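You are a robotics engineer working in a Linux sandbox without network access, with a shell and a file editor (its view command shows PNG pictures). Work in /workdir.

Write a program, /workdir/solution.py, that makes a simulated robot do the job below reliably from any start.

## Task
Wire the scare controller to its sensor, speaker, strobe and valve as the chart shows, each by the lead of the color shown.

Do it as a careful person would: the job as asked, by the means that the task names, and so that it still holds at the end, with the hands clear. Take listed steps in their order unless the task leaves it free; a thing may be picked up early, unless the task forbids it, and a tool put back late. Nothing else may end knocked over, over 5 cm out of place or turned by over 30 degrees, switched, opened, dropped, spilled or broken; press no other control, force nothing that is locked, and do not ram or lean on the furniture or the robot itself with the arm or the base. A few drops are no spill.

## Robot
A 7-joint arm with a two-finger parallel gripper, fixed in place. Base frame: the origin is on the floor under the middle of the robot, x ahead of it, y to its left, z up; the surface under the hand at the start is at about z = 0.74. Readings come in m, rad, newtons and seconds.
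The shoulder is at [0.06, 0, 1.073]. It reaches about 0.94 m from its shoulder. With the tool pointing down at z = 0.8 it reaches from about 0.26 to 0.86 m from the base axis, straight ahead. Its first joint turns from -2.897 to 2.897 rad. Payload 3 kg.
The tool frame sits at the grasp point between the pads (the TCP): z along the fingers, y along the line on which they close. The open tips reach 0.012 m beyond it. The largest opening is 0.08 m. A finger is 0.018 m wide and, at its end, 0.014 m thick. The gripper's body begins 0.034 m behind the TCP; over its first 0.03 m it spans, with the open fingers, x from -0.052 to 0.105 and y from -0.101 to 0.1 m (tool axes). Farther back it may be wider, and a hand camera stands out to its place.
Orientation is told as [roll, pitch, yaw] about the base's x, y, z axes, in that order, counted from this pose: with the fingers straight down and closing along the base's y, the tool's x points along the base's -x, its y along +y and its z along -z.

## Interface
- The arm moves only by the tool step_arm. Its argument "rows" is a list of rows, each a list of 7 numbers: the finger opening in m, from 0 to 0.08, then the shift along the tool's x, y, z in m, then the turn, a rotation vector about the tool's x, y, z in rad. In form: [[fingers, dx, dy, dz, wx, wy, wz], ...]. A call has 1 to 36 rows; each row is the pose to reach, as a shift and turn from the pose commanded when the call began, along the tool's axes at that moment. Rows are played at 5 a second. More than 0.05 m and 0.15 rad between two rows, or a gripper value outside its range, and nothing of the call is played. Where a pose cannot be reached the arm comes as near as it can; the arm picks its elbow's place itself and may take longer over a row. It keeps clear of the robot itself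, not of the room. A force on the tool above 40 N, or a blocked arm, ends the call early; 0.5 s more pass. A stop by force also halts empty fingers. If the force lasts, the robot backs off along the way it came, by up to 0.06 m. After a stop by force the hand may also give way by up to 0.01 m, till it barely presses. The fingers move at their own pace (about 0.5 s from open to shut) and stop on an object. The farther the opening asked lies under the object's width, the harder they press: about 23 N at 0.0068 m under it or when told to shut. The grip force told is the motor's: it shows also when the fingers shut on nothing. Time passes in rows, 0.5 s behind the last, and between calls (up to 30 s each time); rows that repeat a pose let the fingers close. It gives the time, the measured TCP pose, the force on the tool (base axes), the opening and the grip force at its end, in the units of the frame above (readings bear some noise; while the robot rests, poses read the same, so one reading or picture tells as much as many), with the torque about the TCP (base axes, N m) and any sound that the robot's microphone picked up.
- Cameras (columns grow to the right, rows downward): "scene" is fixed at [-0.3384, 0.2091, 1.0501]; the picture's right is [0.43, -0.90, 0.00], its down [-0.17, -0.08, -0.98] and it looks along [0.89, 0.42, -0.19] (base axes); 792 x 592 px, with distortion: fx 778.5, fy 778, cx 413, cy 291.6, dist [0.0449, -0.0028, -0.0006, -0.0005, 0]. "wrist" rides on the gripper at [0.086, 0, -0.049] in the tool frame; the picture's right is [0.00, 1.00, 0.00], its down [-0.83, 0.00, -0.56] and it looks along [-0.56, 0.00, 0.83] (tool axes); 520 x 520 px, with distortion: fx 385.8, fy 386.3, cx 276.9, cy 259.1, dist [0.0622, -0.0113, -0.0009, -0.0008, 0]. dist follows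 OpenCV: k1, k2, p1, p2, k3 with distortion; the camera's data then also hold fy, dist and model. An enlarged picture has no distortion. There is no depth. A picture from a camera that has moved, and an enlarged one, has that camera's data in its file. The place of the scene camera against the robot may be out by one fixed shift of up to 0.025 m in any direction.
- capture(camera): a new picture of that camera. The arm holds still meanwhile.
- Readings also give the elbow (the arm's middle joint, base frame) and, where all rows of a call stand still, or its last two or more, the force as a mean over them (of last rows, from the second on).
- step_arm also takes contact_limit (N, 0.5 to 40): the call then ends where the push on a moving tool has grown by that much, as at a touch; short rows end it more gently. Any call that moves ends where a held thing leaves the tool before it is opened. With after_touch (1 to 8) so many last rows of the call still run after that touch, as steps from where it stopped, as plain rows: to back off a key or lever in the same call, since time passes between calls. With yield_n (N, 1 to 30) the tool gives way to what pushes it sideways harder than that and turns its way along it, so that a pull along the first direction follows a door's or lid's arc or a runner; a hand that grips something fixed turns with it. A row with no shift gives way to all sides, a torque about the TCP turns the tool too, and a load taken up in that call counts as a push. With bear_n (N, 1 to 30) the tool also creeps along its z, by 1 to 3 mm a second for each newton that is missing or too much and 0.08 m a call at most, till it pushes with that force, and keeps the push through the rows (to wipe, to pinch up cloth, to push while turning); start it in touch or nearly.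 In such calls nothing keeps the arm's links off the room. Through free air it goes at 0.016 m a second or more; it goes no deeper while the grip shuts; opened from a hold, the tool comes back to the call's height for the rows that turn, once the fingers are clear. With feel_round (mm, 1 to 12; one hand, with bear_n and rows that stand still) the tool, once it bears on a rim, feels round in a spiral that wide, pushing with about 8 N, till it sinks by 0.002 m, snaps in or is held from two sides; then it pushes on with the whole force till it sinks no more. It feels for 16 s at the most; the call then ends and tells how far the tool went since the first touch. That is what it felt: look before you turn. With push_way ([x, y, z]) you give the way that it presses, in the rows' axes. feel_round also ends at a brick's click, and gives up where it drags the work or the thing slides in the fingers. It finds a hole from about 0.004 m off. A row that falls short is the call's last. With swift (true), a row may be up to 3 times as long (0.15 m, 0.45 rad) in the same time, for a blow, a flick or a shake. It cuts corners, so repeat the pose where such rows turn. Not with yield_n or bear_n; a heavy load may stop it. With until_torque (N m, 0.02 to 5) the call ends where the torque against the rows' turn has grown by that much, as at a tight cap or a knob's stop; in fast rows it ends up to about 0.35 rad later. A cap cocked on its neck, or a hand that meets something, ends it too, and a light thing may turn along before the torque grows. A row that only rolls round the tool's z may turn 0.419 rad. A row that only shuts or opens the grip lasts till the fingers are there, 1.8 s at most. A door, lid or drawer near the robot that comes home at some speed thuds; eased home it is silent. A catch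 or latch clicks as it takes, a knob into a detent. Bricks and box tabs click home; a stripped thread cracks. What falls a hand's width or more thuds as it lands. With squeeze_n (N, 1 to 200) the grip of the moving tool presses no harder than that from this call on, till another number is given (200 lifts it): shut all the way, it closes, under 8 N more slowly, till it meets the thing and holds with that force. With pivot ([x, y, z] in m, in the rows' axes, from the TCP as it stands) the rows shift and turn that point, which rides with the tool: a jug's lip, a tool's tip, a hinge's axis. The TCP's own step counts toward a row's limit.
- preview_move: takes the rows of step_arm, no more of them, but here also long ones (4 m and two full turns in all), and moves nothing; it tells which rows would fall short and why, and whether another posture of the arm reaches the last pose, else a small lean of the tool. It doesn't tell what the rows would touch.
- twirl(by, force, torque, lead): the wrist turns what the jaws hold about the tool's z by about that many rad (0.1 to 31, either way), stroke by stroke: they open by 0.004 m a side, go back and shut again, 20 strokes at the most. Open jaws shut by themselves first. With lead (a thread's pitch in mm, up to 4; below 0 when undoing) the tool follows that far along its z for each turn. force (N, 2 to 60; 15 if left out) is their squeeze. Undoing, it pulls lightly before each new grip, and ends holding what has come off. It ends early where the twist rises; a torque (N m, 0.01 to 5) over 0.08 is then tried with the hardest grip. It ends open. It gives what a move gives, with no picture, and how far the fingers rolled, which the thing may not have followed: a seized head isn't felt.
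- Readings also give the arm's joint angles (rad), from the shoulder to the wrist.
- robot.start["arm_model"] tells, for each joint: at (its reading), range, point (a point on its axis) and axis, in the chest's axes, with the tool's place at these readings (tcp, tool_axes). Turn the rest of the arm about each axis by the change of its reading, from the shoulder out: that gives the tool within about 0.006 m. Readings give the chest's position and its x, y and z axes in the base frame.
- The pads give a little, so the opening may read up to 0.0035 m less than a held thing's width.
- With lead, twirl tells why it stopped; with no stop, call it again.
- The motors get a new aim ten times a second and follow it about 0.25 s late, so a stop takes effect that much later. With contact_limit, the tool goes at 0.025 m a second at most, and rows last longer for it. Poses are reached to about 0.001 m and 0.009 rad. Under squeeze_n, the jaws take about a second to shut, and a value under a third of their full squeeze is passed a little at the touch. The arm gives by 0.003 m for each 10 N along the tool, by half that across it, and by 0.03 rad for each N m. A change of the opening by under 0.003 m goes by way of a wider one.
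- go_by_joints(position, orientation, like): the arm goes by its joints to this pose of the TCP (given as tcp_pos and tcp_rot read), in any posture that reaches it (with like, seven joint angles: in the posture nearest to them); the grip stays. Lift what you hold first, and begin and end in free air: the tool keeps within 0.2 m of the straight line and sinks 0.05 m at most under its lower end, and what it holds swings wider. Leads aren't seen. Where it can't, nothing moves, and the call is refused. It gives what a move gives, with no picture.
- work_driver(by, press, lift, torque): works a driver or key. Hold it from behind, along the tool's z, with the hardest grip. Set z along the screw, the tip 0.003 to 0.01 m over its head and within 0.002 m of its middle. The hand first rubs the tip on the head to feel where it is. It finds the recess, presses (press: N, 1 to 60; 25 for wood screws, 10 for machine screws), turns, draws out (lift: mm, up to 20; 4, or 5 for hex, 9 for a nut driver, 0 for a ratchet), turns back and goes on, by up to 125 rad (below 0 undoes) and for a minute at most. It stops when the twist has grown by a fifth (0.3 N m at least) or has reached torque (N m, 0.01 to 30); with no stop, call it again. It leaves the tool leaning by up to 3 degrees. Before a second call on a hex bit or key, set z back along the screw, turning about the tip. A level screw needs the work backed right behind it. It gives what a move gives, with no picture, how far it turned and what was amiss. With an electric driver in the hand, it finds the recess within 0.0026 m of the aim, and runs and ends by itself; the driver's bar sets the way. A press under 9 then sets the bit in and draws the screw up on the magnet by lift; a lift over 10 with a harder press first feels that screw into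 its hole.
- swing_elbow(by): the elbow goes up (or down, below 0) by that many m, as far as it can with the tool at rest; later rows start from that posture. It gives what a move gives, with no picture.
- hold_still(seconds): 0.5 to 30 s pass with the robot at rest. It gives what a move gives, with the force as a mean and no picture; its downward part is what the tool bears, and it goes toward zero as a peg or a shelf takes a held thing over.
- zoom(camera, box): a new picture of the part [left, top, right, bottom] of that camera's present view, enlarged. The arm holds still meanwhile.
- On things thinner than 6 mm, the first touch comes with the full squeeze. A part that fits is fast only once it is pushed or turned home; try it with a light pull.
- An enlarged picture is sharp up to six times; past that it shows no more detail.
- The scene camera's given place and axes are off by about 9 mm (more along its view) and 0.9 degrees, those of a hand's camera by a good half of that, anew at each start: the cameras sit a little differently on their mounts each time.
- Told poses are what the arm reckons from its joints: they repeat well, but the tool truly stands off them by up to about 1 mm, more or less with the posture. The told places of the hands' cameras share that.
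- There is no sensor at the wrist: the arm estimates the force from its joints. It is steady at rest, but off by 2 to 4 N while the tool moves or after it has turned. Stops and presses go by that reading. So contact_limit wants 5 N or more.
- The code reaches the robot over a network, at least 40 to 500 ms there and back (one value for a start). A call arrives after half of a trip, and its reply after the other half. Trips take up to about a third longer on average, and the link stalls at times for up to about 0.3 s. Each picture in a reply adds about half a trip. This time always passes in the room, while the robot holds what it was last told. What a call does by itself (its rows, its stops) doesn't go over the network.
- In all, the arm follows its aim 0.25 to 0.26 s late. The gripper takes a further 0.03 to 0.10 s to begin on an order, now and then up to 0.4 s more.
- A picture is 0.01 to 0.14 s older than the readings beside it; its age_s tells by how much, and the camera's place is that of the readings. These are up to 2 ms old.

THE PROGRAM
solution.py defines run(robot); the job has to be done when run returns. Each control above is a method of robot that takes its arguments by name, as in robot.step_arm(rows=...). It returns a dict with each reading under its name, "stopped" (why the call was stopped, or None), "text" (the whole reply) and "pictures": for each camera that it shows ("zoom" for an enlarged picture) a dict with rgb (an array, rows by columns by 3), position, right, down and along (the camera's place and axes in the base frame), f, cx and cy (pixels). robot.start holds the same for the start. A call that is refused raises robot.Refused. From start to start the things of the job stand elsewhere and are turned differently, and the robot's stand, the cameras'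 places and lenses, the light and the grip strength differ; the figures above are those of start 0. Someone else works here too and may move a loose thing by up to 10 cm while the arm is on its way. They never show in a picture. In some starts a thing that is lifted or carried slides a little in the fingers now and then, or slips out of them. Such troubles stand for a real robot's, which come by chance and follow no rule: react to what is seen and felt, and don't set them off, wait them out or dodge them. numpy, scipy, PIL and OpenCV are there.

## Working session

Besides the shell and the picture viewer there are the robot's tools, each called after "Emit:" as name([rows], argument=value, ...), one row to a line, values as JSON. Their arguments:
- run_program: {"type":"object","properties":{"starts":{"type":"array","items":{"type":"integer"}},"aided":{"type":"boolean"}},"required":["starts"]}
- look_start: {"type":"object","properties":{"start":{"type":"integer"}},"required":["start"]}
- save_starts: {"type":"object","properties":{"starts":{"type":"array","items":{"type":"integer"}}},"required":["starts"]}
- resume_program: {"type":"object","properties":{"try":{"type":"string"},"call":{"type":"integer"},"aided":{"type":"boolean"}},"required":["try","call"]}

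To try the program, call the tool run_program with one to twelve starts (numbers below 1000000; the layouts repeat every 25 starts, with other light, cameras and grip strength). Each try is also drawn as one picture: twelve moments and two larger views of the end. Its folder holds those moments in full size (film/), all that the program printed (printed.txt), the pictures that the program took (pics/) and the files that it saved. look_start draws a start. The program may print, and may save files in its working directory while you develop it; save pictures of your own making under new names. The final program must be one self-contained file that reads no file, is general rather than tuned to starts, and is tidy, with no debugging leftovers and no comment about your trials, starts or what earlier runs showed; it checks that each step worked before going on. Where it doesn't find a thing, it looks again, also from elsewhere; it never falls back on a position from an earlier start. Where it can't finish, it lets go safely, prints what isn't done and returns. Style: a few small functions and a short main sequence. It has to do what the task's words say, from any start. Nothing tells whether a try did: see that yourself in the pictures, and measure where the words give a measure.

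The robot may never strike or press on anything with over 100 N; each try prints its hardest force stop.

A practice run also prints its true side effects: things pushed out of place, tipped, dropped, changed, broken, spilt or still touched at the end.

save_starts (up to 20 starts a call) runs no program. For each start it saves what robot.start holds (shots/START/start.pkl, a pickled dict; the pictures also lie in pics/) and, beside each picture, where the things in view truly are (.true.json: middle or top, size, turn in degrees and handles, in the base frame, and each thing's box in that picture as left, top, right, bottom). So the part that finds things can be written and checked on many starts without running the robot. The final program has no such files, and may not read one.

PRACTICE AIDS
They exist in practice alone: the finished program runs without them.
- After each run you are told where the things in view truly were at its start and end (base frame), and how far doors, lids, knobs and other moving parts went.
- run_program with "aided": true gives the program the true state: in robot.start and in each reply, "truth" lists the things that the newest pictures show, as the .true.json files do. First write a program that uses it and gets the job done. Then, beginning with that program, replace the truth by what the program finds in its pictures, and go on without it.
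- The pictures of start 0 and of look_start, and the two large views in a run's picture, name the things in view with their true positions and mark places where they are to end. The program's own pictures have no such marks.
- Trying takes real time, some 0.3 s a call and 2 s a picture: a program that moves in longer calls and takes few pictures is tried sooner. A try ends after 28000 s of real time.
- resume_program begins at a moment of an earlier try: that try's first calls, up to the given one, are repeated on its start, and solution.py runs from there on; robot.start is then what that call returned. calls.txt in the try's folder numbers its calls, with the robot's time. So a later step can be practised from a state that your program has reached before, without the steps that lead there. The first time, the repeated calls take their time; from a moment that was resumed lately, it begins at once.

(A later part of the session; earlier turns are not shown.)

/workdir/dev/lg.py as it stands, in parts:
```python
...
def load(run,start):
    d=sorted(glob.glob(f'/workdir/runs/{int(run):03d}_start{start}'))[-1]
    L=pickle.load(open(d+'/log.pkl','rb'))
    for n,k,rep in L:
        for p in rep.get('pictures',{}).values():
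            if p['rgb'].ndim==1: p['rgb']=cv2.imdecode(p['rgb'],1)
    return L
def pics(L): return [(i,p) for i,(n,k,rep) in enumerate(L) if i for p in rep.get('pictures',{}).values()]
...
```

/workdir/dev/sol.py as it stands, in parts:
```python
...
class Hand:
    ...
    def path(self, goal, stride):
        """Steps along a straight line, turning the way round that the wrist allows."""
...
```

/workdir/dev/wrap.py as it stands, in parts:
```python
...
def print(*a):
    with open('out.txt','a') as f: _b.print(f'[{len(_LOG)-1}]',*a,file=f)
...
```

```bash
cd /workdir && cat dev/sol.py
```

```text
"""Wire the scare controller to its four devices as the chart shows.

The hand camera finds the row of boxes and is calibrated on their jacks and on the finger pads.
From then on all places are in the row's frame: x along the boxes, y into them from their front
faces, z up from the table. Poses are 4 x 4 matrices; a plug's x axis points along its pin.
"""
from collections import Counter, namedtuple
from itertools import product

import cv2
import numpy as np
from scipy.optimize import least_squares
from scipy.spatial.transform import Rotation

TABLE_Z = 0.74
JACK_X = {"SENSOR": -0.235, "STROBE": -0.15, "TRIG": -0.06, "AUDIO": -0.02,
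          "OUT 1": 0.02, "OUT 2": 0.06, "SPEAKER": 0.15, "VALVE": 0.235}
JACK_Z = 0.036
RINGED_JACKS = ("STROBE", "TRIG", "AUDIO", "OUT 1", "OUT 2", "SPEAKER")
# The chart's rows from the top: the two jacks, and the length of the pin that they take.
CHART_ROWS = ((("TRIG", "SENSOR"), 0.014), (("AUDIO", "SPEAKER"), 0.014),
              (("OUT 1", "STROBE"), 0.010), (("OUT 2", "VALVE"), 0.010))
# Hue and its tolerance in degrees, and the least saturation.
LEAD_TINTS = {"yellow": (51, 11, 0.52), "green": (128, 42, 0.33),
              "red": (358, 20, 0.42), "blue": (225, 20, 0.52)}
SPEAKER_TINT, DOME_TINT = (285, 35, 0.25), (27, 10, 0.7)

BODY = np.array([0.013, 0.0065, 0.0065])  # half the size of a plug's body
BOOT_END = -0.023
LEAN = 18  # degrees that the hand leans back to stay clear of the boxes
CARRY_Z = 0.09
MAP_X, MAP_Y = np.arange(-0.42, 0.42, 0.001), np.arange(-0.30, 0.12, 0.001)

Lead = namedtuple("Lead", "color jacks pin")
Plug = namedtuple("Plug", "lead pose")
Grasp = namedtuple("Grasp", "cost kind pose opening")


class Setback(Exception):
    """A step didn't work; the hand has to let go and look again."""


# ---------------------------------------------------------------- geometry

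def make_pose(place=(0, 0, 0), rotvec=(0, 0, 0)):
    pose = np.eye(4)
    pose[:3, :3] = Rotation.from_rotvec(rotvec).as_matrix()
    pose[:3, 3] = place
    return pose


def flat_pose(place, yaw):
    return make_pose(place, (0, 0, np.radians(yaw)))


def tool_pose(place, yaw, lean=LEAN, roll=0):
    """Fingers down and camera facing along yaw, leaning back, rolled about the level heading."""
    return (flat_pose(place, yaw) @ make_pose(rotvec=(np.radians(-roll), 0, 0))
            @ make_pose(rotvec=(0, np.radians(180 - lean), 0)))


def moved(pose, by):
    return make_pose(by) @ pose


def at_height(pose, z):
    return moved(pose, (0, 0, z - pose[2, 3]))


def apply(pose, points):
    return np.asarray(points) @ pose[:3, :3].T + pose[:3, 3]


def heading(vector):
    return np.degrees(np.arctan2(vector[1], vector[0]))


def rotvec_of(pose):
    return Rotation.from_matrix(pose[:3, :3]).as_rotvec()


def lattice(xs, ys, zs):
    return np.stack(np.meshgrid(xs, ys, zs, indexing="ij"), -1).squeeze()


def jack_place(jack):
    return np.array([JACK_X[jack], 0, JACK_Z])


inverse = np.linalg.inv
CAMERA = make_pose((0.0858, 0, -0.0488), (0, -0.5972, 0)) @ flat_pose((0, 0, 0), 90)


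# ---------------------------------------------------------------- camera and arm

class View:
    """A picture with its camera's pose."""

    def __init__(self, picture, gains=1.0):
        self.rgb = (picture["rgb"] * gains / 255).astype(np.float32)
        self.lens = np.array([[picture["f"], 0, picture["cx"]],
                              [0, picture.get("fy", picture["f"]), picture["cy"]], [0, 0, 1]])
        self.dist = np.array(picture.get("dist", np.zeros(5)), float)
        self.told = np.eye(4)
        self.told[:3] = np.transpose([picture[k] for k in ("right", "down", "along", "position")])
        self.pose = self.told
        self.hsv = cv2.cvtColor(cv2.GaussianBlur(self.rgb, (0, 0), 0.8), cv2.COLOR_RGB2HSV)

    def pixels(self, points):
        local = apply(inverse(self.pose), points)
        x, y = (local[..., i] / np.maximum(local[..., 2], 1e-4) for i in (0, 1))
        k1, k2, p1, p2, k3 = self.dist
        r = np.minimum(x * x + y * y, 2)
        swell = 1 + r * (k1 + r * (k2 + r * k3))
        bent = np.stack([x * swell + 2 * p1 * x * y + p2 * (r + 2 * x * x),
                         y * swell + 2 * p2 * x * y + p1 * (r + 2 * y * y)], -1)
        return bent * self.lens.diagonal()[:2] + self.lens[:2, 2]

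    def rays(self, pixels):
        flat = cv2.undistortPoints(np.array(pixels, float).reshape(-1, 1, 2), self.lens, self.dist)
        rays = np.c_[flat[:, 0], np.ones(len(flat))] @ self.pose[:3, :3].T
        return rays / np.linalg.norm(rays, axis=1, keepdims=True)

    def on_plane(self, pixels, axis, value):
        rays = self.rays(pixels)
        return self.pose[:3, 3] + rays * ((value - self.pose[axis, 3]) / rays[:, [axis]])

    def sample(self, image, points):
        """The image's values at a grid of points in space; 0 where they are out of view."""
        return cv2.remap(image.astype(np.float32), self.pixels(points).astype(np.float32), None,
                         cv2.INTER_LINEAR)

    def mask(self, tint):
        hue, saturation, value = cv2.split(self.hsv)
        near = abs((hue - tint[0] + 180) % 360 - 180) < tint[1]
        return (near & (saturation > tint[2]) & (value * saturation > 0.04)).astype(np.uint8)


class Hand:
    """The arm, the gripper and the hand camera, in the frame self.origin."""

    def __init__(self, robot):
        self.robot, self.reading = robot, robot.start
        self.origin, self.mount_error, self.gains = np.eye(4), np.eye(4), np.ones(3)
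        self.opening = 0.08
        self.heard = ""

    @property
    def pose(self):
        turn = Rotation.from_euler("xyz", self.reading["tcp_rot"]).as_rotvec()
        down = tool_pose((0, 0, 0), 0, lean=0)
        return inverse(self.origin) @ make_pose(self.reading["tcp_pos"], turn) @ down

    @property
    def shoulder(self):
        start = self.robot.start
        return apply(inverse(self.origin),
                     np.add(start["chest position"], start["arm_model"]["point"][0]))

    def wrist_turn(self, pose):
        """The tool's yaw, counted from the middle of the last joint's range."""
        return (heading(-pose[:3, 0]) - heading(pose[:3, 3] - self.shoulder) + 135) % 360 - 180

    def stretch(self, pose):
        """The share of the arm's length that the pose needs."""
        x, y, z = apply(inverse(pose), self.shoulder)
        return np.hypot(np.hypot(x, y) - 0.088, z + 0.207) / 0.719

    def reaches(self, pose):
        return self.stretch(pose) < 0.992 and abs(self.wrist_turn(pose)) < 145

    def play(self, steps, **options):
        """Run poses given from the commanded one; tell whether they ran to their end."""
        rows = [[self.opening, *step[:3, 3].tolist(), *rotvec_of(step).tolist()] for step in steps]
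        self.reading = self.robot.step_arm(rows=rows, **options)
        self.heard += self.reading.get("heard", "")
        return not self.reading["stopped"]

    def path(self, goal, stride):
        """Steps along a straight line, turning the way round that the wrist allows."""
        start = self.pose
        way = goal[:3, 3] - start[:3, 3]
        yaw = heading(goal[:3, 0]) - heading(start[:3, 0])
        yaw += 360 * round((self.wrist_turn(goal) - self.wrist_turn(start) - yaw) / 360)
        tilt = rotvec_of(inverse(flat_pose((0, 0, 0), yaw) @ start) @ goal)
        angle = np.radians(abs(yaw)) + np.linalg.norm(tilt)
        count = int(max(np.linalg.norm(way) / stride, angle / 0.14)) + 1
        level = moved(start, -start[:3, 3])
        return [inverse(level) @ flat_pose(way * t, yaw * t) @ level @ make_pose(rotvec=tilt * t)
                for t in np.linspace(0, 1, count + 1)[1:]]

    def go(self, goal, stride=0.04, **options):
        steps = self.path(goal, stride)
        if not self.play((steps + steps[-1:])[:36], **options):
            raise Setback(self.reading["stopped"])
        if len(steps) > 36:
            self.play(self.path(goal, stride)[:36], **options)

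    def settle(self, goal, **options):
        for _ in range(4):
            self.go(goal, 0.015, **options)
            if np.linalg.norm((self.pose - goal)[:3, 3]) < 0.0006:
                return

    def shift(self, by, **options):
        """Move slowly from the commanded pose, also while in touch."""
        way = self.pose[:3, :3].T @ by
        count = min(int(np.linalg.norm(way) / 0.0015) + 1, 34)
        return self.play([make_pose(way * min(i / count, 1)) for i in range(1, count + 2)], **options)

    def grip(self, opening):
        self.opening = opening
        self.play([np.eye(4)] * 3)
        return self.reading["grip_width"]

    def aim(self, target, distance, yaw=90, lean=0):
        """Go to where the camera looks at the target from that distance."""
        pose = tool_pose((0, 0, 0), yaw, lean)
        self.go(moved(pose, target - apply(pose @ CAMERA, (0, 0, distance))))

    def look(self, at=None, size=None):
        """A picture by the hand camera, or its enlarged part of that size around a point."""
        if at is None:
            return self.placed(self.robot.capture(camera="wrist")["pictures"]["wrist"])
        whole = View(self.robot.start["pictures"]["wrist"])
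        whole.pose = self.pose @ CAMERA @ self.mount_error
        side = min(whole.rgb.shape[:2])
        half = int(min(whole.lens[0, 0] * size / apply(inverse(whole.pose), at)[2], side) / 2)
        u, v = np.clip(whole.pixels(at), half, side - half).astype(int).tolist()
        reply = self.robot.zoom(camera="wrist", box=[u - half, v - half, u + half, v + half])
        return self.placed(reply["pictures"]["zoom"])

    def placed(self, picture):
        view = View(picture, self.gains)
        view.pose = inverse(self.origin) @ view.told @ self.mount_error
        return view


# ---------------------------------------------------------------- the boxes and the chart

def disk(width):
    return cv2.getStructuringElement(cv2.MORPH_ELLIPSE, (width, width))


def patches(view, tint, height):
    """The places of the larger patches of a tint, taken to be at that height."""
    mask = cv2.morphologyEx(view.mask(tint), cv2.MORPH_OPEN, disk(3))
    _, _, stats, middles = cv2.connectedComponentsWithStats(
        cv2.morphologyEx(mask, cv2.MORPH_CLOSE, disk(25)))
    for area, middle in zip(stats[1:, cv2.CC_STAT_AREA], middles[1:]):
        place = view.on_plane(middle, 2, height)[0]
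        if np.sqrt(area) * apply(inverse(view.pose), place)[2] / view.lens[0, 0] > 0.022:
            yield place


def spot_row(view):
    """The row's rough pose from the purple speaker and the strobe's orange dome, or None."""
    for speaker, dome in product(patches(view, SPEAKER_TINT, TABLE_Z + 0.04),
                                 patches(view, DOME_TINT, TABLE_Z + 0.08)):
        if abs(np.linalg.norm((speaker - dome)[:2]) - JACK_X["SPEAKER"] + JACK_X["STROBE"]) < 0.045:
            middle = flat_pose((*(speaker + dome)[:2] / 2, TABLE_Z), heading(speaker - dome))
            return middle @ make_pose((0, -0.022, 0))
    return None


def find_row(hand):
    """Look for the row where the scene camera shows it, else all around the hand's start."""
    seen = spot_row(View(hand.robot.start["pictures"]["scene"]))
    bearing = heading(hand.pose[:3, 3])
    guesses = [flat_pose((0, 0, TABLE_Z), bearing + turn - 90) @ make_pose((0, 0.7, 0))
               for turn in (0, 25, 50, -25, -50)]
    for row in guesses if seen is None else [seen] + guesses:
        for _ in range(2):
            hand.aim(apply(row, (0, -0.03, JACK_Z)), 0.48, heading(row[:3, 1]))
            row = spot_row(hand.look())
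            if row is None:
                break
        else:
            return row
    raise Setback("the row of boxes isn't in sight")


def best_match(patch, template):
    """The score of the template's best place, and that place in cells from the patch's middle."""
    scores = cv2.matchTemplate(patch, cv2.GaussianBlur(template.astype(np.float32), (0, 0), 1),
                               cv2.TM_CCOEFF_NORMED)
    cell = np.unravel_index(scores.argmax(), scores.shape)
    return scores.max(), cell - (np.array(scores.shape) - 1) / 2


def find_rings(view, within):
    """Pairs of a jack's place and the pixel at which its light ring shows."""
    cell = 0.0002
    radius = np.hypot(*np.mgrid[-47:48, -47:48]) * cell
    span = np.arange(-47 - round(within / cell), 48 + round(within / cell)) * cell
    for place in map(jack_place, RINGED_JACKS):
        patch = view.sample(view.rgb.mean(2), place + lattice(span, 0, span))
        score, (x, z) = best_match(patch, (radius > 0.003) & (radius < 0.0075))
        if score > 0.72 and patch.all():
            yield place, view.pixels(place + (x * cell, 0, z * cell))


def find_pads(hand, view):
    """Pairs of a dark finger pad's outer corner, in the tool's frame, and its pixel."""
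    cell = 0.0001
    span = np.arange(-80, 81) * cell
    view.pose = CAMERA @ hand.mount_error
    for side in (-1, 1):
        corner = np.array([0.009, side * (hand.reading["grip_width"] / 2 + 0.009), 0.0095])
        patch = view.sample(view.rgb.max(2), corner + lattice(0, side * span, span))
        score, (y, z) = best_match(np.log(patch + 0.04), np.mgrid[-30:31, -30:31].max(0) > 0)
        if score > 0.85:
            yield corner, view.pixels(corner + (0, side * y * cell, z * cell))


def adjust(hand, rings, pads=()):
    """Fit the row's pose and the camera's mounting error to the marks seen so far."""
    rough = hand.origin

    def misses(x):
        hand.origin, hand.mount_error = rough @ make_pose(x[:3], (0, 0, x[3])), make_pose(x[4:7], x[7:])
        parts = [x[4:7] * 60, x[7:] * 30, [(hand.origin[2, 3] - TABLE_Z) * 60]]
        for view, place, pixel in rings:
            view.pose = inverse(hand.origin) @ view.told @ hand.mount_error
            parts.append(view.pixels(place) - pixel)
        for view, place, pixel in pads:
            view.pose = CAMERA @ hand.mount_error
            parts.append((view.pixels(place) - pixel) * 2)
        return np.concatenate(parts)

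    return misses(least_squares(misses, np.zeros(10), loss="soft_l1", x_scale=0.01).x)


def calibrate(hand):
    """Find the row exactly, with the camera's mounting error and its white balance."""
    rings = []
    for x, distance, yaw, lean in ((0, 0.42, 90, LEAN), (0, 0.3, 90, -5), (0.1, 0.26, 120, 5),
                                   (0.09, 0.17, 90, LEAN), (-0.1, 0.26, 60, 5),
                                   (-0.13, 0.2, 90, LEAN)):
        hand.aim((x, 0, JACK_Z), distance, yaw, lean)
        view = hand.look()
        rings += [(view, *mark) for mark in find_rings(view, 0.01 if rings else 0.019)]
        adjust(hand, rings)
    white = view.sample(view.rgb, jack_place("SENSOR") + lattice(
        np.linspace(0.011, 0.02, 10), 0, np.linspace(-0.012, 0, 10))).mean((0, 1))
    if len(rings) < 12 or not white.all():
        raise Setback("the jacks aren't in sight")
    hand.gains = white.mean() / white
    hand.opening = 0.05
    for x in (0, 0.1, -0.1, 0.2):
        hand.go(tool_pose((x, -0.22, 0.12), 90, -15))
        view = hand.look()
        pads = [(view, *mark) for mark in find_pads(hand, view)]
        if len(pads) == 2 and np.median(abs(adjust(hand, rings, pads))) < 1:
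            return
    raise Setback("the hand camera can't be calibrated")


def read_chart(hand):
    """The leads, by the order of the colored bars on the chart behind the boxes."""
    hand.opening = 0.08
    for x in (0, 0.08, -0.08):
        hand.aim((x, 0.22, 0.13), 0.55, lean=25)
        view, bars = hand.look(), []
        for color, tint in LEAD_TINTS.items():
            for outline in cv2.findContours(view.mask(tint), cv2.RETR_EXTERNAL, cv2.CHAIN_APPROX_NONE)[0]:
                points = view.on_plane(outline, 1, 0.22)
                length, _, height = np.ptp(points, axis=0)
                if length > max(0.08, 2 * height) and points[:, 2].min() > -0.04:
                    bars.append((points[:, 2].mean(), color))
        colors = [color for _, color in sorted(bars, reverse=True)]
        if sorted(colors) == sorted(LEAD_TINTS):
            return [Lead(color, *row) for color, row in zip(colors, CHART_ROWS)]
    raise Setback("the chart can't be read")


# ---------------------------------------------------------------- plugs in pictures

def plug_distance(points):
    """The signed distance of points from a plug's rounded body, its boot and its cord."""
    beyond = abs(points) - BODY + 0.0022
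    body = np.linalg.norm(np.maximum(beyond, 0), axis=-1) + np.minimum(beyond.max(-1), 0) - 0.0022
    radius = np.interp(points[..., 0], (BOOT_END - 0.001, BOOT_END, -BODY[0]), (0.002, 0.0028, 0.004))
    tail = np.maximum(np.linalg.norm(points[..., 1:], axis=-1) - radius, points[..., 0])
    return np.minimum(body, tail)


def outline_rays(view, color):
    """Rays along the outline of a color, except where another lead hides it."""
    mask = cv2.morphologyEx(view.mask(LEAD_TINTS[color]), cv2.MORPH_OPEN, disk(5))
    others = sum(view.mask(tint) for name, tint in LEAD_TINTS.items() if name != color)
    others = cv2.dilate(cv2.morphologyEx(others, cv2.MORPH_OPEN, disk(5)), disk(11))
    rows, columns = np.nonzero(cv2.morphologyEx(mask, cv2.MORPH_GRADIENT, disk(3)) > others)
    if len(rows) < 50:
        raise Setback(f"the {color} plug isn't in sight")
    return view.rays(np.c_[columns, rows][::7])


def fit_plug(view, plug, leeway):
    """The pose near the plug's at which its shape meets its outline in the picture.

    leeway holds the likely error of the three shifts and the three turns, in the plug's axes.
    """
    rays, eye = outline_rays(view, plug.lead.color), view.pose[:3, 3]
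    depths = np.linalg.norm(plug.pose[:3, 3] - eye) + np.linspace(-0.035, 0.025, 61)
    lines = eye + rays[:, None] * depths[:, None]

    def pose_of(x):
        return plug.pose @ make_pose(*(x * leeway).reshape(2, 3))

    def misses(x, lines, scale):
        gaps = plug_distance(apply(inverse(pose_of(x)), lines)).min(1) / scale
        return np.r_[gaps / np.hypot(1, gaps), x]

    x = np.zeros(6)
    for scale in (0.003, 0.001, 0.0004):
        local = apply(inverse(pose_of(x)), lines)
        gaps = plug_distance(local)
        along = local[np.arange(len(local)), gaps.argmin(1), 0]
        near = lines[(abs(gaps.min(1)) < 0.002 + 2 * scale) & (along > BOOT_END)]
        fit = least_squares(misses, x, args=(near, scale), diff_step=None, max_nfev=15)
        x = fit.x
    inside = apply(pose_of(x), lattice(np.linspace(-0.02, 0.01, 9), (-0.002, 0.002), 0))
    if (abs(fit.fun[:-6]) < 0.7).sum() < max(40, len(near) / 2) or \
            view.sample(view.mask(LEAD_TINTS[plug.lead.color]), inside).mean() < 0.5:
        raise Setback(f"the {plug.lead.color} plug isn't where it was expected")
    return Plug(plug.lead, pose_of(x))


ON_TABLE = np.array([0.004, 0.004, 0.001, 0.1, 0.04, 0.2])
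IN_FINGERS = np.array([0.002, 0.001, 0.003, 0.02, 0.1, 0.02])
IN_JACK = np.array([0.004, 0.001, 0.0002, 0.2, 0.01, 0.01])
```

```bash
cd /workdir && for f in dev/exp.py dev/trace.py dev/wrap.py dev/build.sh dev/lg.py dev/mont.py; do echo "=== $f"; cat $f; done; ls dev runs; nproc
```

```text
=== dev/exp.py


def run(robot):
    hand=Hand(robot)
    hand.origin=find_row(hand); calibrate(hand); print('origin',hand.origin[:3,3],heading(hand.origin[:3,0]),hand.mount_error[:3,3],hand.gains)
    leads=read_chart(hand); print([l.color for l in leads])
    def truth():
        hand.opening=0.08
        hand.aim((-0.01,-0.13,0),0.58,lean=-15)
        r=robot.capture(camera='wrist')
        return [(t['name'].split()[0],apply(inverse(hand.origin),t['centre'])) for t in r['truth'] if 'plug' in t['name']]
    T=truth()
    hand.look((-0.18,-0.13,0),0.42); hand.look((0.18,-0.13,0),0.42)
    hs=[0.0085,0.0095,0.0105,0.0115]*2
    for i,(c,p) in enumerate(T):
        lead=[l for l in leads if l.color==c][0]
        o=[q for cc,q in T if cc==c and q is not p][0]
        plug=Plug(lead,flat_pose(p,heading(p-o)))
        try:
          if p[1]<-0.115 and i%2==0:
            print('SIDE',c,p)
            hand.opening=0.026
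            G=lambda:tool_pose(apply(plug.pose,(-0.004,0,0))+(0,0,0.0087),heading(plug.pose[:3,0]))
            hand.go(at_height(G(),0.1)); hand.go(at_height(G(),0.07))
            plug=fit_plug(hand.look(plug.pose[:3,3],0.07),plug,ON_TABLE)
            hand.settle(moved(G(),(0,0,0.02))); hand.shift((G()-hand.pose)[:3,3],contact_limit=8)
            hand.grip(0); held=inverse(hand.pose)@plug.pose
            hand.go(at_height(hand.pose,0.05),0.01)
            fit_plug(hand.look(apply(hand.pose,held[:3,3]),0.045),Plug(lead,hand.pose@held),IN_FINGERS)
            hand.go(G(),0.01); hand.grip(0.026)
          else:
            h=hs[(i+int(abs(T[0][1][0])*1e4))%4]
            print('ENDS',c,p,h)
            hand.opening=0.04
            yaw=lambda:90+np.clip((heading(plug.pose[:3,0])+90)%180-90,plug.pose[1,3]*300,-plug.pose[1,3]*300)
            def G():
                q=plug.pose[:3,3].copy(); y=min(q[1]-0.005,-0.0145); back=q[1]-y
                return tool_pose((q[0],y,q[2]-0.0065+h+0.0126-back*0.325),yaw())
            hand.go(moved(at_height(G(),0.1),(0,-0.02,0))); hand.go(at_height(G(),0.07))
            plug=fit_plug(hand.look(plug.pose[:3,3],0.07),plug,ON_TABLE)
            hand.settle(moved(G(),(0,0,0.015)),contact_limit=10); hand.shift((G()-hand.pose)[:3,3],contact_limit=8)
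            w=hand.grip(0); hand.look(plug.pose[:3,3],0.07)
            hand.shift((0,-0.02,0.025)); hand.look(hand.pose[:3,3],0.07)
            print('RESULT',c,h,w,hand.reading['grip_width'])
            hand.shift((0,0.01,-0.024),contact_limit=8); hand.grip(0.04)
        except Setback as e:
            print('SETBACK',e); hand.grip(0.03)
        hand.go(at_height(hand.pose,0.1))
=== dev/trace.py


_play=Hand.play
def _p(self,steps,**o):
    r=_play(self,steps,**o); q=self.reading
    print('   mv',np.round(self.pose[:3,3]*1000,1),'yaw %.0f'%heading(-self.pose[:3,0]),(q['stopped'] or '')[11:60],'F',q['force'],'w',q['grip_width'],q.get('heard',''))
    return r
Hand.play=_p
_fit=fit_plug
def fit_plug(view,plug,leeway):
    r=_fit(view,plug,leeway); d=inverse(plug.pose)@r.pose
    print('  fit',plug.lead.color,np.round(r.pose[:3,3]*1000,1),'hd %.0f'%heading(r.pose[:3,0]),'d',np.round(d[:3,3]*1000,1),np.round(np.degrees(rotvec_of(d)),1))
    return r
=== dev/wrap.py


import builtins as _b, pickle as _pk, zlib as _z, traceback as _tb
def print(*a):
    with open('out.txt','a') as f: _b.print(f'[{len(_LOG)-1}]',*a,file=f)
_LOG=[]
class _Rec:
    def __init__(s,r):
        s._r=r; s.start=r.start; s.Refused=r.Refused; _LOG.append(('start',{},r.start))
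    def __getattr__(s,n):
        def f(**k):
            rep=getattr(s._r,n)(**k); _LOG.append((n,k,rep)); return rep
        return f
_run=run
def run(robot):
    try: _run(_Rec(robot))
    except Exception:
        print(_tb.format_exc()); raise
    finally:
        for n,k,rep in _LOG:
            for p in rep.get('pictures',{}).values():
                if p['rgb'].ndim==3: p['rgb']=cv2.imencode('.png',p['rgb'])[1].ravel()
        _pk.dump(_LOG,open('log.pkl','wb'))
=== dev/build.sh
cd /workdir; cat dev/sol.py ${1:+dev/$1.py} dev/trace.py dev/wrap.py > solution.py; python3 -m py_compile solution.py
=== dev/lg.py
import pickle,glob,cv2,numpy as np,sys
sys.path.insert(0,'/workdir/dev')
from mont import mont
def load(run,start):
    d=sorted(glob.glob(f'/workdir/runs/{int(run):03d}_start{start}'))[-1]
    L=pickle.load(open(d+'/log.pkl','rb'))
    for n,k,rep in L:
        for p in rep.get('pictures',{}).values():
            if p['rgb'].ndim==1: p['rgb']=cv2.imdecode(p['rgb'],1)
    return L
def pics(L): return [(i,p) for i,(n,k,rep) in enumerate(L) if i for p in rep.get('pictures',{}).values()]
if __name__=='__main__':
    P=pics(load(sys.argv[1],sys.argv[2]))
    lo,hi=int(sys.argv[3]),int(sys.argv[4])
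    P=[q for q in P if lo<=q[0]<=hi]
    mont([p['rgb'][::-1,::-1,::-1].copy() for i,p in P],'/workdir/pics/a.png',int(sys.argv[5]) if len(sys.argv)>5 else 4,int(sys.argv[6]) if len(sys.argv)>6 else 330,[i for i,p in P])
=== dev/mont.py
import sys,cv2,numpy as np
def mont(ims,out,cols=3,size=520,labels=None):
    o=[]
    for i,im in enumerate(ims):
        im=cv2.resize(im,(size,size) if np.isscalar(size) else size,interpolation=cv2.INTER_AREA)
        if labels: cv2.putText(im,str(labels[i]),(3,14),0,0.5,(255,255,0),1)
        o.append(im)
    while len(o)%cols:o.append(np.zeros_like(o[0]))
    cv2.imwrite(out,np.vstack([np.hstack(o[i:i+cols]) for i in range(0,len(o),cols)]))
if __name__=='__main__':
    mont([cv2.imread(f) for f in sys.argv[4:]],sys.argv[1],int(sys.argv[2]),int(sys.argv[3]),[f.split('/')[-1] for f in sys.argv[4:]])
dev:
ba0.py
ba1.py
base.py
build.sh
col.py
core0.py
exp.py
fing.py
lg.py
mont.py
rig0.py
show.py
sol.py
trace.py
wrap.py

runs:
002_start1
004_start0
005_start0
006_start0
007_start0
008_start0
009_start1
009_start10
009_start11
009_start12
009_start2
009_start3
009_start4
009_start5
009_start6
009_start7
009_start8
009_start9
010_start1
010_start5
010_start8
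2
```

```bash
cd /workdir && cat runs/010_start5/out.txt | head -120; python3 -c "
import sys; sys.path.insert(0,'dev')
import lg
L=lg.load(10,5)
print([(i,p['rgb'].shape) for i,p in lg.pics(L)])
L=lg.load(9,5)
print([(i,L[i][0],p['rgb'].shape) for i,p in lg.pics(L)])
"
```

```text
[1]    mv [ 211.5  418.6 1124.5] yaw 88  F [0.5, -1.1, -3.1] w 0.0801 
[3]    mv [ 202.6  428.3 1123.7] yaw 87  F [1.1, -1.3, -1.3] w 0.0801 
[5]    mv [  -0.3 -235.   273.4] yaw 90  F [0.7, -2.3, -1.5] w 0.0801 
[7]    mv [ 2.00e-01 -6.57e+01  2.40e+02] yaw 90  F [-0.1, -1.4, -0.8] w 0.0801 
[9]    mv [137.5 -64.3 197.4] yaw 120  F [0.9, -2.2, -0.9] w 0.0801 
[11]    mv [ 90.  -37.9 120.7] yaw 90  F [0.1, -2.2, -2.0] w 0.0801 
[13]    mv [-137.   -65.1  196. ] yaw 60  F [1.3, -0.6, -2.2] w 0.0801 
[15]    mv [-129.8  -61.6  138.7] yaw 90  F [1.0, -1.6, -2.9] w 0.0801 
[17]    mv [  -0.4 -220.2  120.9] yaw 90  F [-0.5, -1.9, -0.3] w 0.0499 
[19]    mv [ 100.1 -220.9  119.4] yaw 90  F [-0.1, -1.6, -1.6] w 0.0499 
[20] origin [0.21509756 0.64169106 0.74078108] 0.03327411844128682 [-0.00116897 -0.00390805  0.00131304] [0.9958191  0.98384714 1.0210505 ]
[21]    mv [  -0.5 -154.2  404.6] yaw 90  F [1.4, -2.5, -1.8] w 0.0801 
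[22] ['yellow', 'green', 'red', 'blue']
[23]    mv [  -9.2 -251.1  477.7] yaw 90  F [0.2, -0.7, -2.2] w 0.0801 
[26] SIDE yellow [-0.13419144 -0.16161316  0.00521892]
[27]    mv [-131.2 -163.8   99.7] yaw 178  F [0.9, -3.0, -2.3] w 0.0257 
[28]    mv [-129.5 -161.4   69.8] yaw 178  F [1.0, -2.7, -1.0] w 0.0257 
[29]   fit yellow [-134.2 -160.7    4.8] hd 178 d [ 0.  -0.9 -0.4] [0.4 0.2 0.3]
[30]    mv [-131.1 -161.    34.2] yaw 178  F [1.6, -2.0, -2.7] w 0.0257 
[31]    mv [-130.1 -160.6   33.2] yaw 178  F [1.6, -1.7, -2.7] w 0.0257 
[32]    mv [-129.9 -160.9   14.6] yaw 178  F [-1.2, -2.7, 2.2] w 0.0257 
[33]    mv [-129.8 -160.6   14.6] yaw 178  F [-0.9, -1.8, 2.3] w 0.0122 
[34]    mv [-130.4 -160.7   49.1] yaw 178  F [-1.9, -2.2, -0.4] w 0.0122 
[35]   fit yellow [-133.2 -160.4   41.6] hd 179 d [-1.6 -0.5  2.2] [-0.4  1.2  0.8]
[36]    mv [-129.4 -161.5   15.8] yaw 178 row 5: the force on the tool passed its limit at  F [-0.1, -1.9, 0.9] w 0.0122 
[36] SETBACK stopped in row 5: the force on the tool passed its limit at 40 N (the readings are from after the stop); the commanded pose is now the measured one
[37]    mv [-129.3 -161.2   14.6] yaw 178 row 1: the force on the tool passed its limit at  F [-1.6, -1.9, -0.4] w 0.013 
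[38]    mv [-129.3 -161.3   99.9] yaw 178  F [-0.5, -1.6, -1.0] w 0.0299 
[38] ENDS yellow [ 0.23180153 -0.17382571  0.00521892] 0.0105
[39]    mv [ 231.8 -198.4  100.1] yaw 88  F [-0.7, 0.7, 1.4] w 0.0398 
[40]    mv [ 231.5 -178.6   69.1] yaw 88  F [-0.8, -0.6, -0.9] w 0.0398 
[41]   fit yellow [ 229.7 -170.6    5.4] hd -0 d [-2.2  3.2  0.1] [-6.9  0.6  1.7]
[42]    mv [ 230.1 -175.6   35.6] yaw 89  F [-0.9, 2.4, 1.6] w 0.0398 
[43]    mv [ 229.6 -175.9   21.5] yaw 89  F [0.9, -0.7, 2.3] w 0.04 
[44]    mv [ 229.9 -175.8   23.3] yaw 89  F [0.8, -1.4, 6.7] w 0.0247 
[46]    mv [ 229.7 -195.2   45.8] yaw 89  F [0.1, -1.0, -0.4] w 0.0247 
[47] RESULT yellow 0.0105 0.0247 0.0247
[48]    mv [ 229.8 -186.4   23.3] yaw 89 row 19: the force on the tool changed by as much  F [1.6, -0.2, 2.1] w 0.0247 
[49]    mv [ 229.8 -186.4   23.3] yaw 89  F [1.7, -0.1, 1.7] w 0.0395 
[50]    mv [ 229.4 -187.   100.3] yaw 89  F [0.9, -1.4, 0.1] w 0.0395 
[50] ENDS green [-0.09810782 -0.01763409  0.00521892] 0.0115
[51]    mv [-98.4 -42.9  99.4] yaw 90  F [0.7, 0.6, 0.1] w 0.0395 
[52]    mv [-97.3 -21.9  70.1] yaw 90  F [0.2, -2.6, -0.7] w 0.0395 
[53]   fit green [-96.6 -14.4   5.6] hd 178 d [-1.5 -3.2  0.3] [10.8  0.6 -1.6]
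[54]    mv [-96.7 -19.1  36.6] yaw 88  F [1.5, 2.7, 0.8] w 0.0395 
[55]    mv [-97.3 -19.4  21.7] yaw 88  F [-0.9, -0.5, 0.5] w 0.0395 
[56]    mv [-96.6 -19.4  22.7] yaw 88  F [1.1, -0.6, 2.3] w 0.0247 
[58]    mv [-96.7 -39.4  46.8] yaw 88  F [0.1, 0.6, -0.7] w 0.0247 
[59] RESULT green 0.0115 0.0247 0.0247
[60]    mv [-97.2 -29.6  22.9] yaw 88  F [-1.5, -0.7, 0.7] w 0.0247 
[61]    mv [-97.2 -29.6  22.9] yaw 88  F [-1.4, -0.7, 0.6] w 0.0398 
[62]    mv [-96.4 -29.5  99.2] yaw 88  F [0.2, -1.3, -0.1] w 0.0398 
[62] ENDS green [ 0.26789096 -0.01984664  0.00521892] 0.0085
[63]    mv [267.6 -44.7 100.3] yaw 90  F [-0.7, -1.0, 0.3] w 0.0398 
[64]    mv [267.4 -24.6  69.3] yaw 89  F [-0.6, -0.4, 0.1] w 0.0398 
[65]   fit green [264.5 -15.5   5. ] hd 4 d [-3.5  4.3 -0.2] [-7.4  0.6  4. ]
[66]    mv [265.4 -20.   33.6] yaw 94  F [0.8, -0.2, 0.8] w 0.0398 
[67]    mv [264.4 -20.2  32.3] yaw 93  F [0.0, 0.1, -0.8] w 0.0398 
[68]    mv [264.3 -20.1  33.4] yaw 93  F [0.1, 0.4, -0.9] w 0.0398 
[69]    mv [264.3 -19.7  31.3] yaw 94 row 6: the force on the tool changed by as much a F [-0.8, -2.2, 0.6] w 0.0398 
[70]    mv [264.4 -19.5  31.7] yaw 94  F [-0.4, -1.8, 1.6] w 0.0 
[72]    mv [264.4 -40.1  56. ] yaw 94  F [-1.1, -2.0, 2.3] w 0.0 
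[73] RESULT green 0.0085 0.0 0.0
[74]    mv [264.1 -30.4  32.8] yaw 94  F [0.4, 0.4, -1.2] w 0.0 
[75]    mv [264.1 -30.4  32.8] yaw 94  F [0.2, 0.6, -1.1] w 0.04 
[76]    mv [264.3 -30.3  99.6] yaw 94  F [-0.5, 1.3, -2.8] w 0.04 
[76] ENDS red [-0.19514497 -0.08157775  0.00521892] 0.0095
[77]    mv [-195.3 -107.6   99.4] yaw 78  F [0.2, 2.3, -1.7] w 0.04 
[78]    mv [-194.6  -86.5   70. ] yaw 78  F [-0.6, 2.3, -0.8] w 0.04 
[79]   fit red [-195.3  -77.9    4.9] hd 165 d [ 0.9 -3.6 -0.3] [ 5.2 -0.3 -3.1]
[80]    mv [-195.6  -83.4   33.4] yaw 75  F [0.9, -1.2, 0.2] w 0.04 
[81]    mv [-195.2  -82.5   34.2] yaw 75  F [-0.9, -1.0, 0.5] w 0.04 
[82]    mv [-195.7  -82.9   21.6] yaw 75 row 12: the force on the tool changed by as much  F [-0.2, -1.1, 0.5] w 0.04 
[83]    mv [-195.6  -82.7   22.1] yaw 75  F [0.6, 0.3, 1.0] w 0.0247 
[85]    mv [-196.2 -102.4   46.3] yaw 75  F [-0.4, 1.3, -1.8] w 0.0247 
[86] RESULT red 0.0095 0.0247 0.0247
[87]    mv [-195.9  -92.5   22.5] yaw 75  F [1.2, 0.6, 0.5] w 0.0247 
[88]    mv [-195.9  -92.5   22.5] yaw 75  F [1.2, 0.5, 0.5] w 0.0398 
[89]    mv [-195.9  -92.8   99.7] yaw 75  F [1.0, 0.0, -0.2] w 0.0398 
[89] ENDS red [ 0.15881258 -0.15478332  0.00521892] 0.0105
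[90]    mv [ 158.7 -180.1  100.6] yaw 78  F [2.2, 0.9, 0.0] w 0.0398 
[91]    mv [ 158.6 -160.1   69.2] yaw 78  F [-0.3, -1.1, 0.8] w 0.0398 
[92]   fit red [ 160.7 -152.1    5.2] hd -11 d [ 1.3  3.  -0. ] [-7.1  0.4  0.9]
[93]    mv [ 160.7 -156.9   35.4] yaw 79  F [0.6, 0.8, 0.6] w 0.0398 
[94]    mv [ 161.1 -156.6   21.7] yaw 79  F [0.3, -1.2, 2.3] w 0.0398 
[95]    mv [ 160.7 -155.9   23.3] yaw 79  F [-1.7, -0.3, 5.4] w 0.0247 
[97]    mv [ 161.  -176.9   45. ] yaw 79  F [0.5, -0.2, -2.1] w 0.0247 
[98] RESULT red 0.0105 0.0247 0.0247
[99]    mv [ 160.8 -167.5   23.2] yaw 79 row 19: the force on the tool changed by as much  F [-1.1, -1.5, 2.6] w 0.0247 
[100]    mv [ 160.8 -167.5   23.2] yaw 79  F [-0.7, -0.7, 0.8] w 0.0398 
[101]    mv [ 160.8 -167.4  100.5] yaw 79  F [0.2, 0.7, 0.1] w 0.0398 
[101] ENDS blue [-0.08515486 -0.09864163  0.00521892] 0.0115
[102]    mv [ -85.  -123.5   99. ] yaw 86  F [-1.2, -0.6, 0.4] w 0.0398 
[103]    mv [ -85.2 -104.2   69.9] yaw 86  F [0.6, -1.8, 0.8] w 0.0398 
[104]   fit blue [-85.4 -95.    4.8] hd 177 d [ 0.5 -3.6 -0.4] [13.1 -0.5  0.7]
[105]    mv [-86.  -99.5  36.7] yaw 86  F [-0.9, 1.6, 0.8] w 0.0398 
[106]    mv [-84.9 -99.8  35.1] yaw 87  F [-0.5, 0.5, -0.6] w 0.0398 
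[107]    mv [ -85.7 -100.4   36.4] yaw 86  F [0.1, -0.3, -0.1] w 0.0398 
[108]    mv [-85.5 -99.8  35. ] yaw 86  F [0.4, -0.8, 1.4] w 0.0398 
[109]    mv [-85.  -99.7  21.9] yaw 86  F [0.2, -0.6, 2.8] w 0.0398 
[110]    mv [-84.2 -99.3  22.6] yaw 86  F [1.7, -0.8, 4.2] w 0.0247 
[112]    mv [ -85.  -119.1   45.7] yaw 86  F [0.5, 1.8, -1.3] w 0.0247 
[113] RESULT blue 0.0115 0.0247 0.0247
[114]    mv [ -84.7 -109.8   22.8] yaw 86  F [0.2, -1.6, 3.4] w 0.0247 
[115]    mv [ -84.9 -109.8   21.8] yaw 86  F [0.7, -2.0, 0.9] w 0.0398 
[116]    mv [ -85.1 -110.3  100.5] yaw 86  F [-1.7, -2.8, -0.4] w 0.0398 
[116] ENDS blue [ 0.27482998 -0.12485069  0.00521892] 0.0085
[117]    mv [ 275.2 -149.2  100.3] yaw 86  F [1.0, -0.3, -1.1] w 0.0398 
[118]    mv [ 274.4 -129.4   70.2] yaw 86  F [1.5, -2.7, 1.0] w 0.0398 
[119]   fit blue [ 277.2 -120.3    4.1] hd -2 d [ 2.   4.7 -1.2] [-11.3   0.4   2. ]
[120]    mv [ 277.8 -125.5   32.3] yaw 88  F [-1.3, 2.4, -0.5] w 0.0398 
[121]    mv [ 277.  -126.    31.4] yaw 88  F [0.6, 0.1, 0.5] w 0.0398 
[122]    mv [ 277.3 -124.8   32.4] yaw 88  F [0.4, -1.1, -1.5] w 0.0398 
[123]    mv [ 276.8 -125.3   32.3] yaw 88  F [-0.4, 0.4, -0.3] w 0.0398 
[124]    mv [ 277.  -124.9   22.4] yaw 88 row 11: the force on the tool changed by as much  F [0.4, 0.0, 2.3] w 0.0398 
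[125]    mv [ 277.2 -125.    24. ] yaw 88  F [0.5, 0.5, 5.1] w 0.0247 
[127]    mv [ 277.5 -145.2   47.1] yaw 88  F [0.1, -0.3, 0.1] w 0.0247 
[128] RESULT blue 0.0085 0.0247 0.0247
[129]    mv [ 277.1 -136.1   24.1] yaw 88 row 19: the force on the tool changed by as much  F [-1.1, 0.3, 2.0] w 0.0247 
[130]    mv [ 277.1 -136.2   24.1] yaw 88  F [-1.2, 0.1, 1.5] w 0.0395 
[(2, (520, 520, 3)), (4, (520, 520, 3)), (6, (520, 520, 3)), (8, (520, 520, 3)), (10, (520, 520, 3)), (12, (520, 520, 3)), (14, (520, 520, 3)), (16, (520, 520, 3)), (18, (520, 520, 3)), (20, (520, 520, 3)), (22, (520, 520, 3)), (24, (520, 520, 3)), (25, (520, 520, 3)), (26, (520, 520, 3)), (29, (520, 520, 3)), (35, (520, 520, 3)), (41, (520, 520, 3)), (45, (520, 520, 3)), (47, (520, 520, 3)), (53, (520, 520, 3)), (57, (520, 520, 3)), (59, (520, 520, 3)), (65, (520, 520, 3)), (71, (520, 520, 3)), (73, (520, 520, 3)), (79, (520, 520, 3)), (84, (520, 520, 3)), (86, (520, 520, 3)), (92, (520, 520, 3)), (96, (520, 520, 3)), (98, (520, 520, 3)), (104, (520, 520, 3)), (111, (520, 520, 3)), (113, (520, 520, 3)), (119, (520, 520, 3)), (126, (520, 520, 3)), (128, (520, 520, 3))]
[(2, 'capture', (520, 520, 3)), (4, 'capture', (520, 520, 3)), (6, 'capture', (520, 520, 3)), (8, 'capture', (520, 520, 3)), (10, 'capture', (520, 520, 3)), (12, 'capture', (520, 520, 3)), (14, 'capture', (520, 520, 3)), (16, 'capture', (520, 520, 3)), (18, 'capture', (520, 520, 3)), (19, 'zoom', (520, 520, 3)), (20, 'zoom', (520, 520, 3))]
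```

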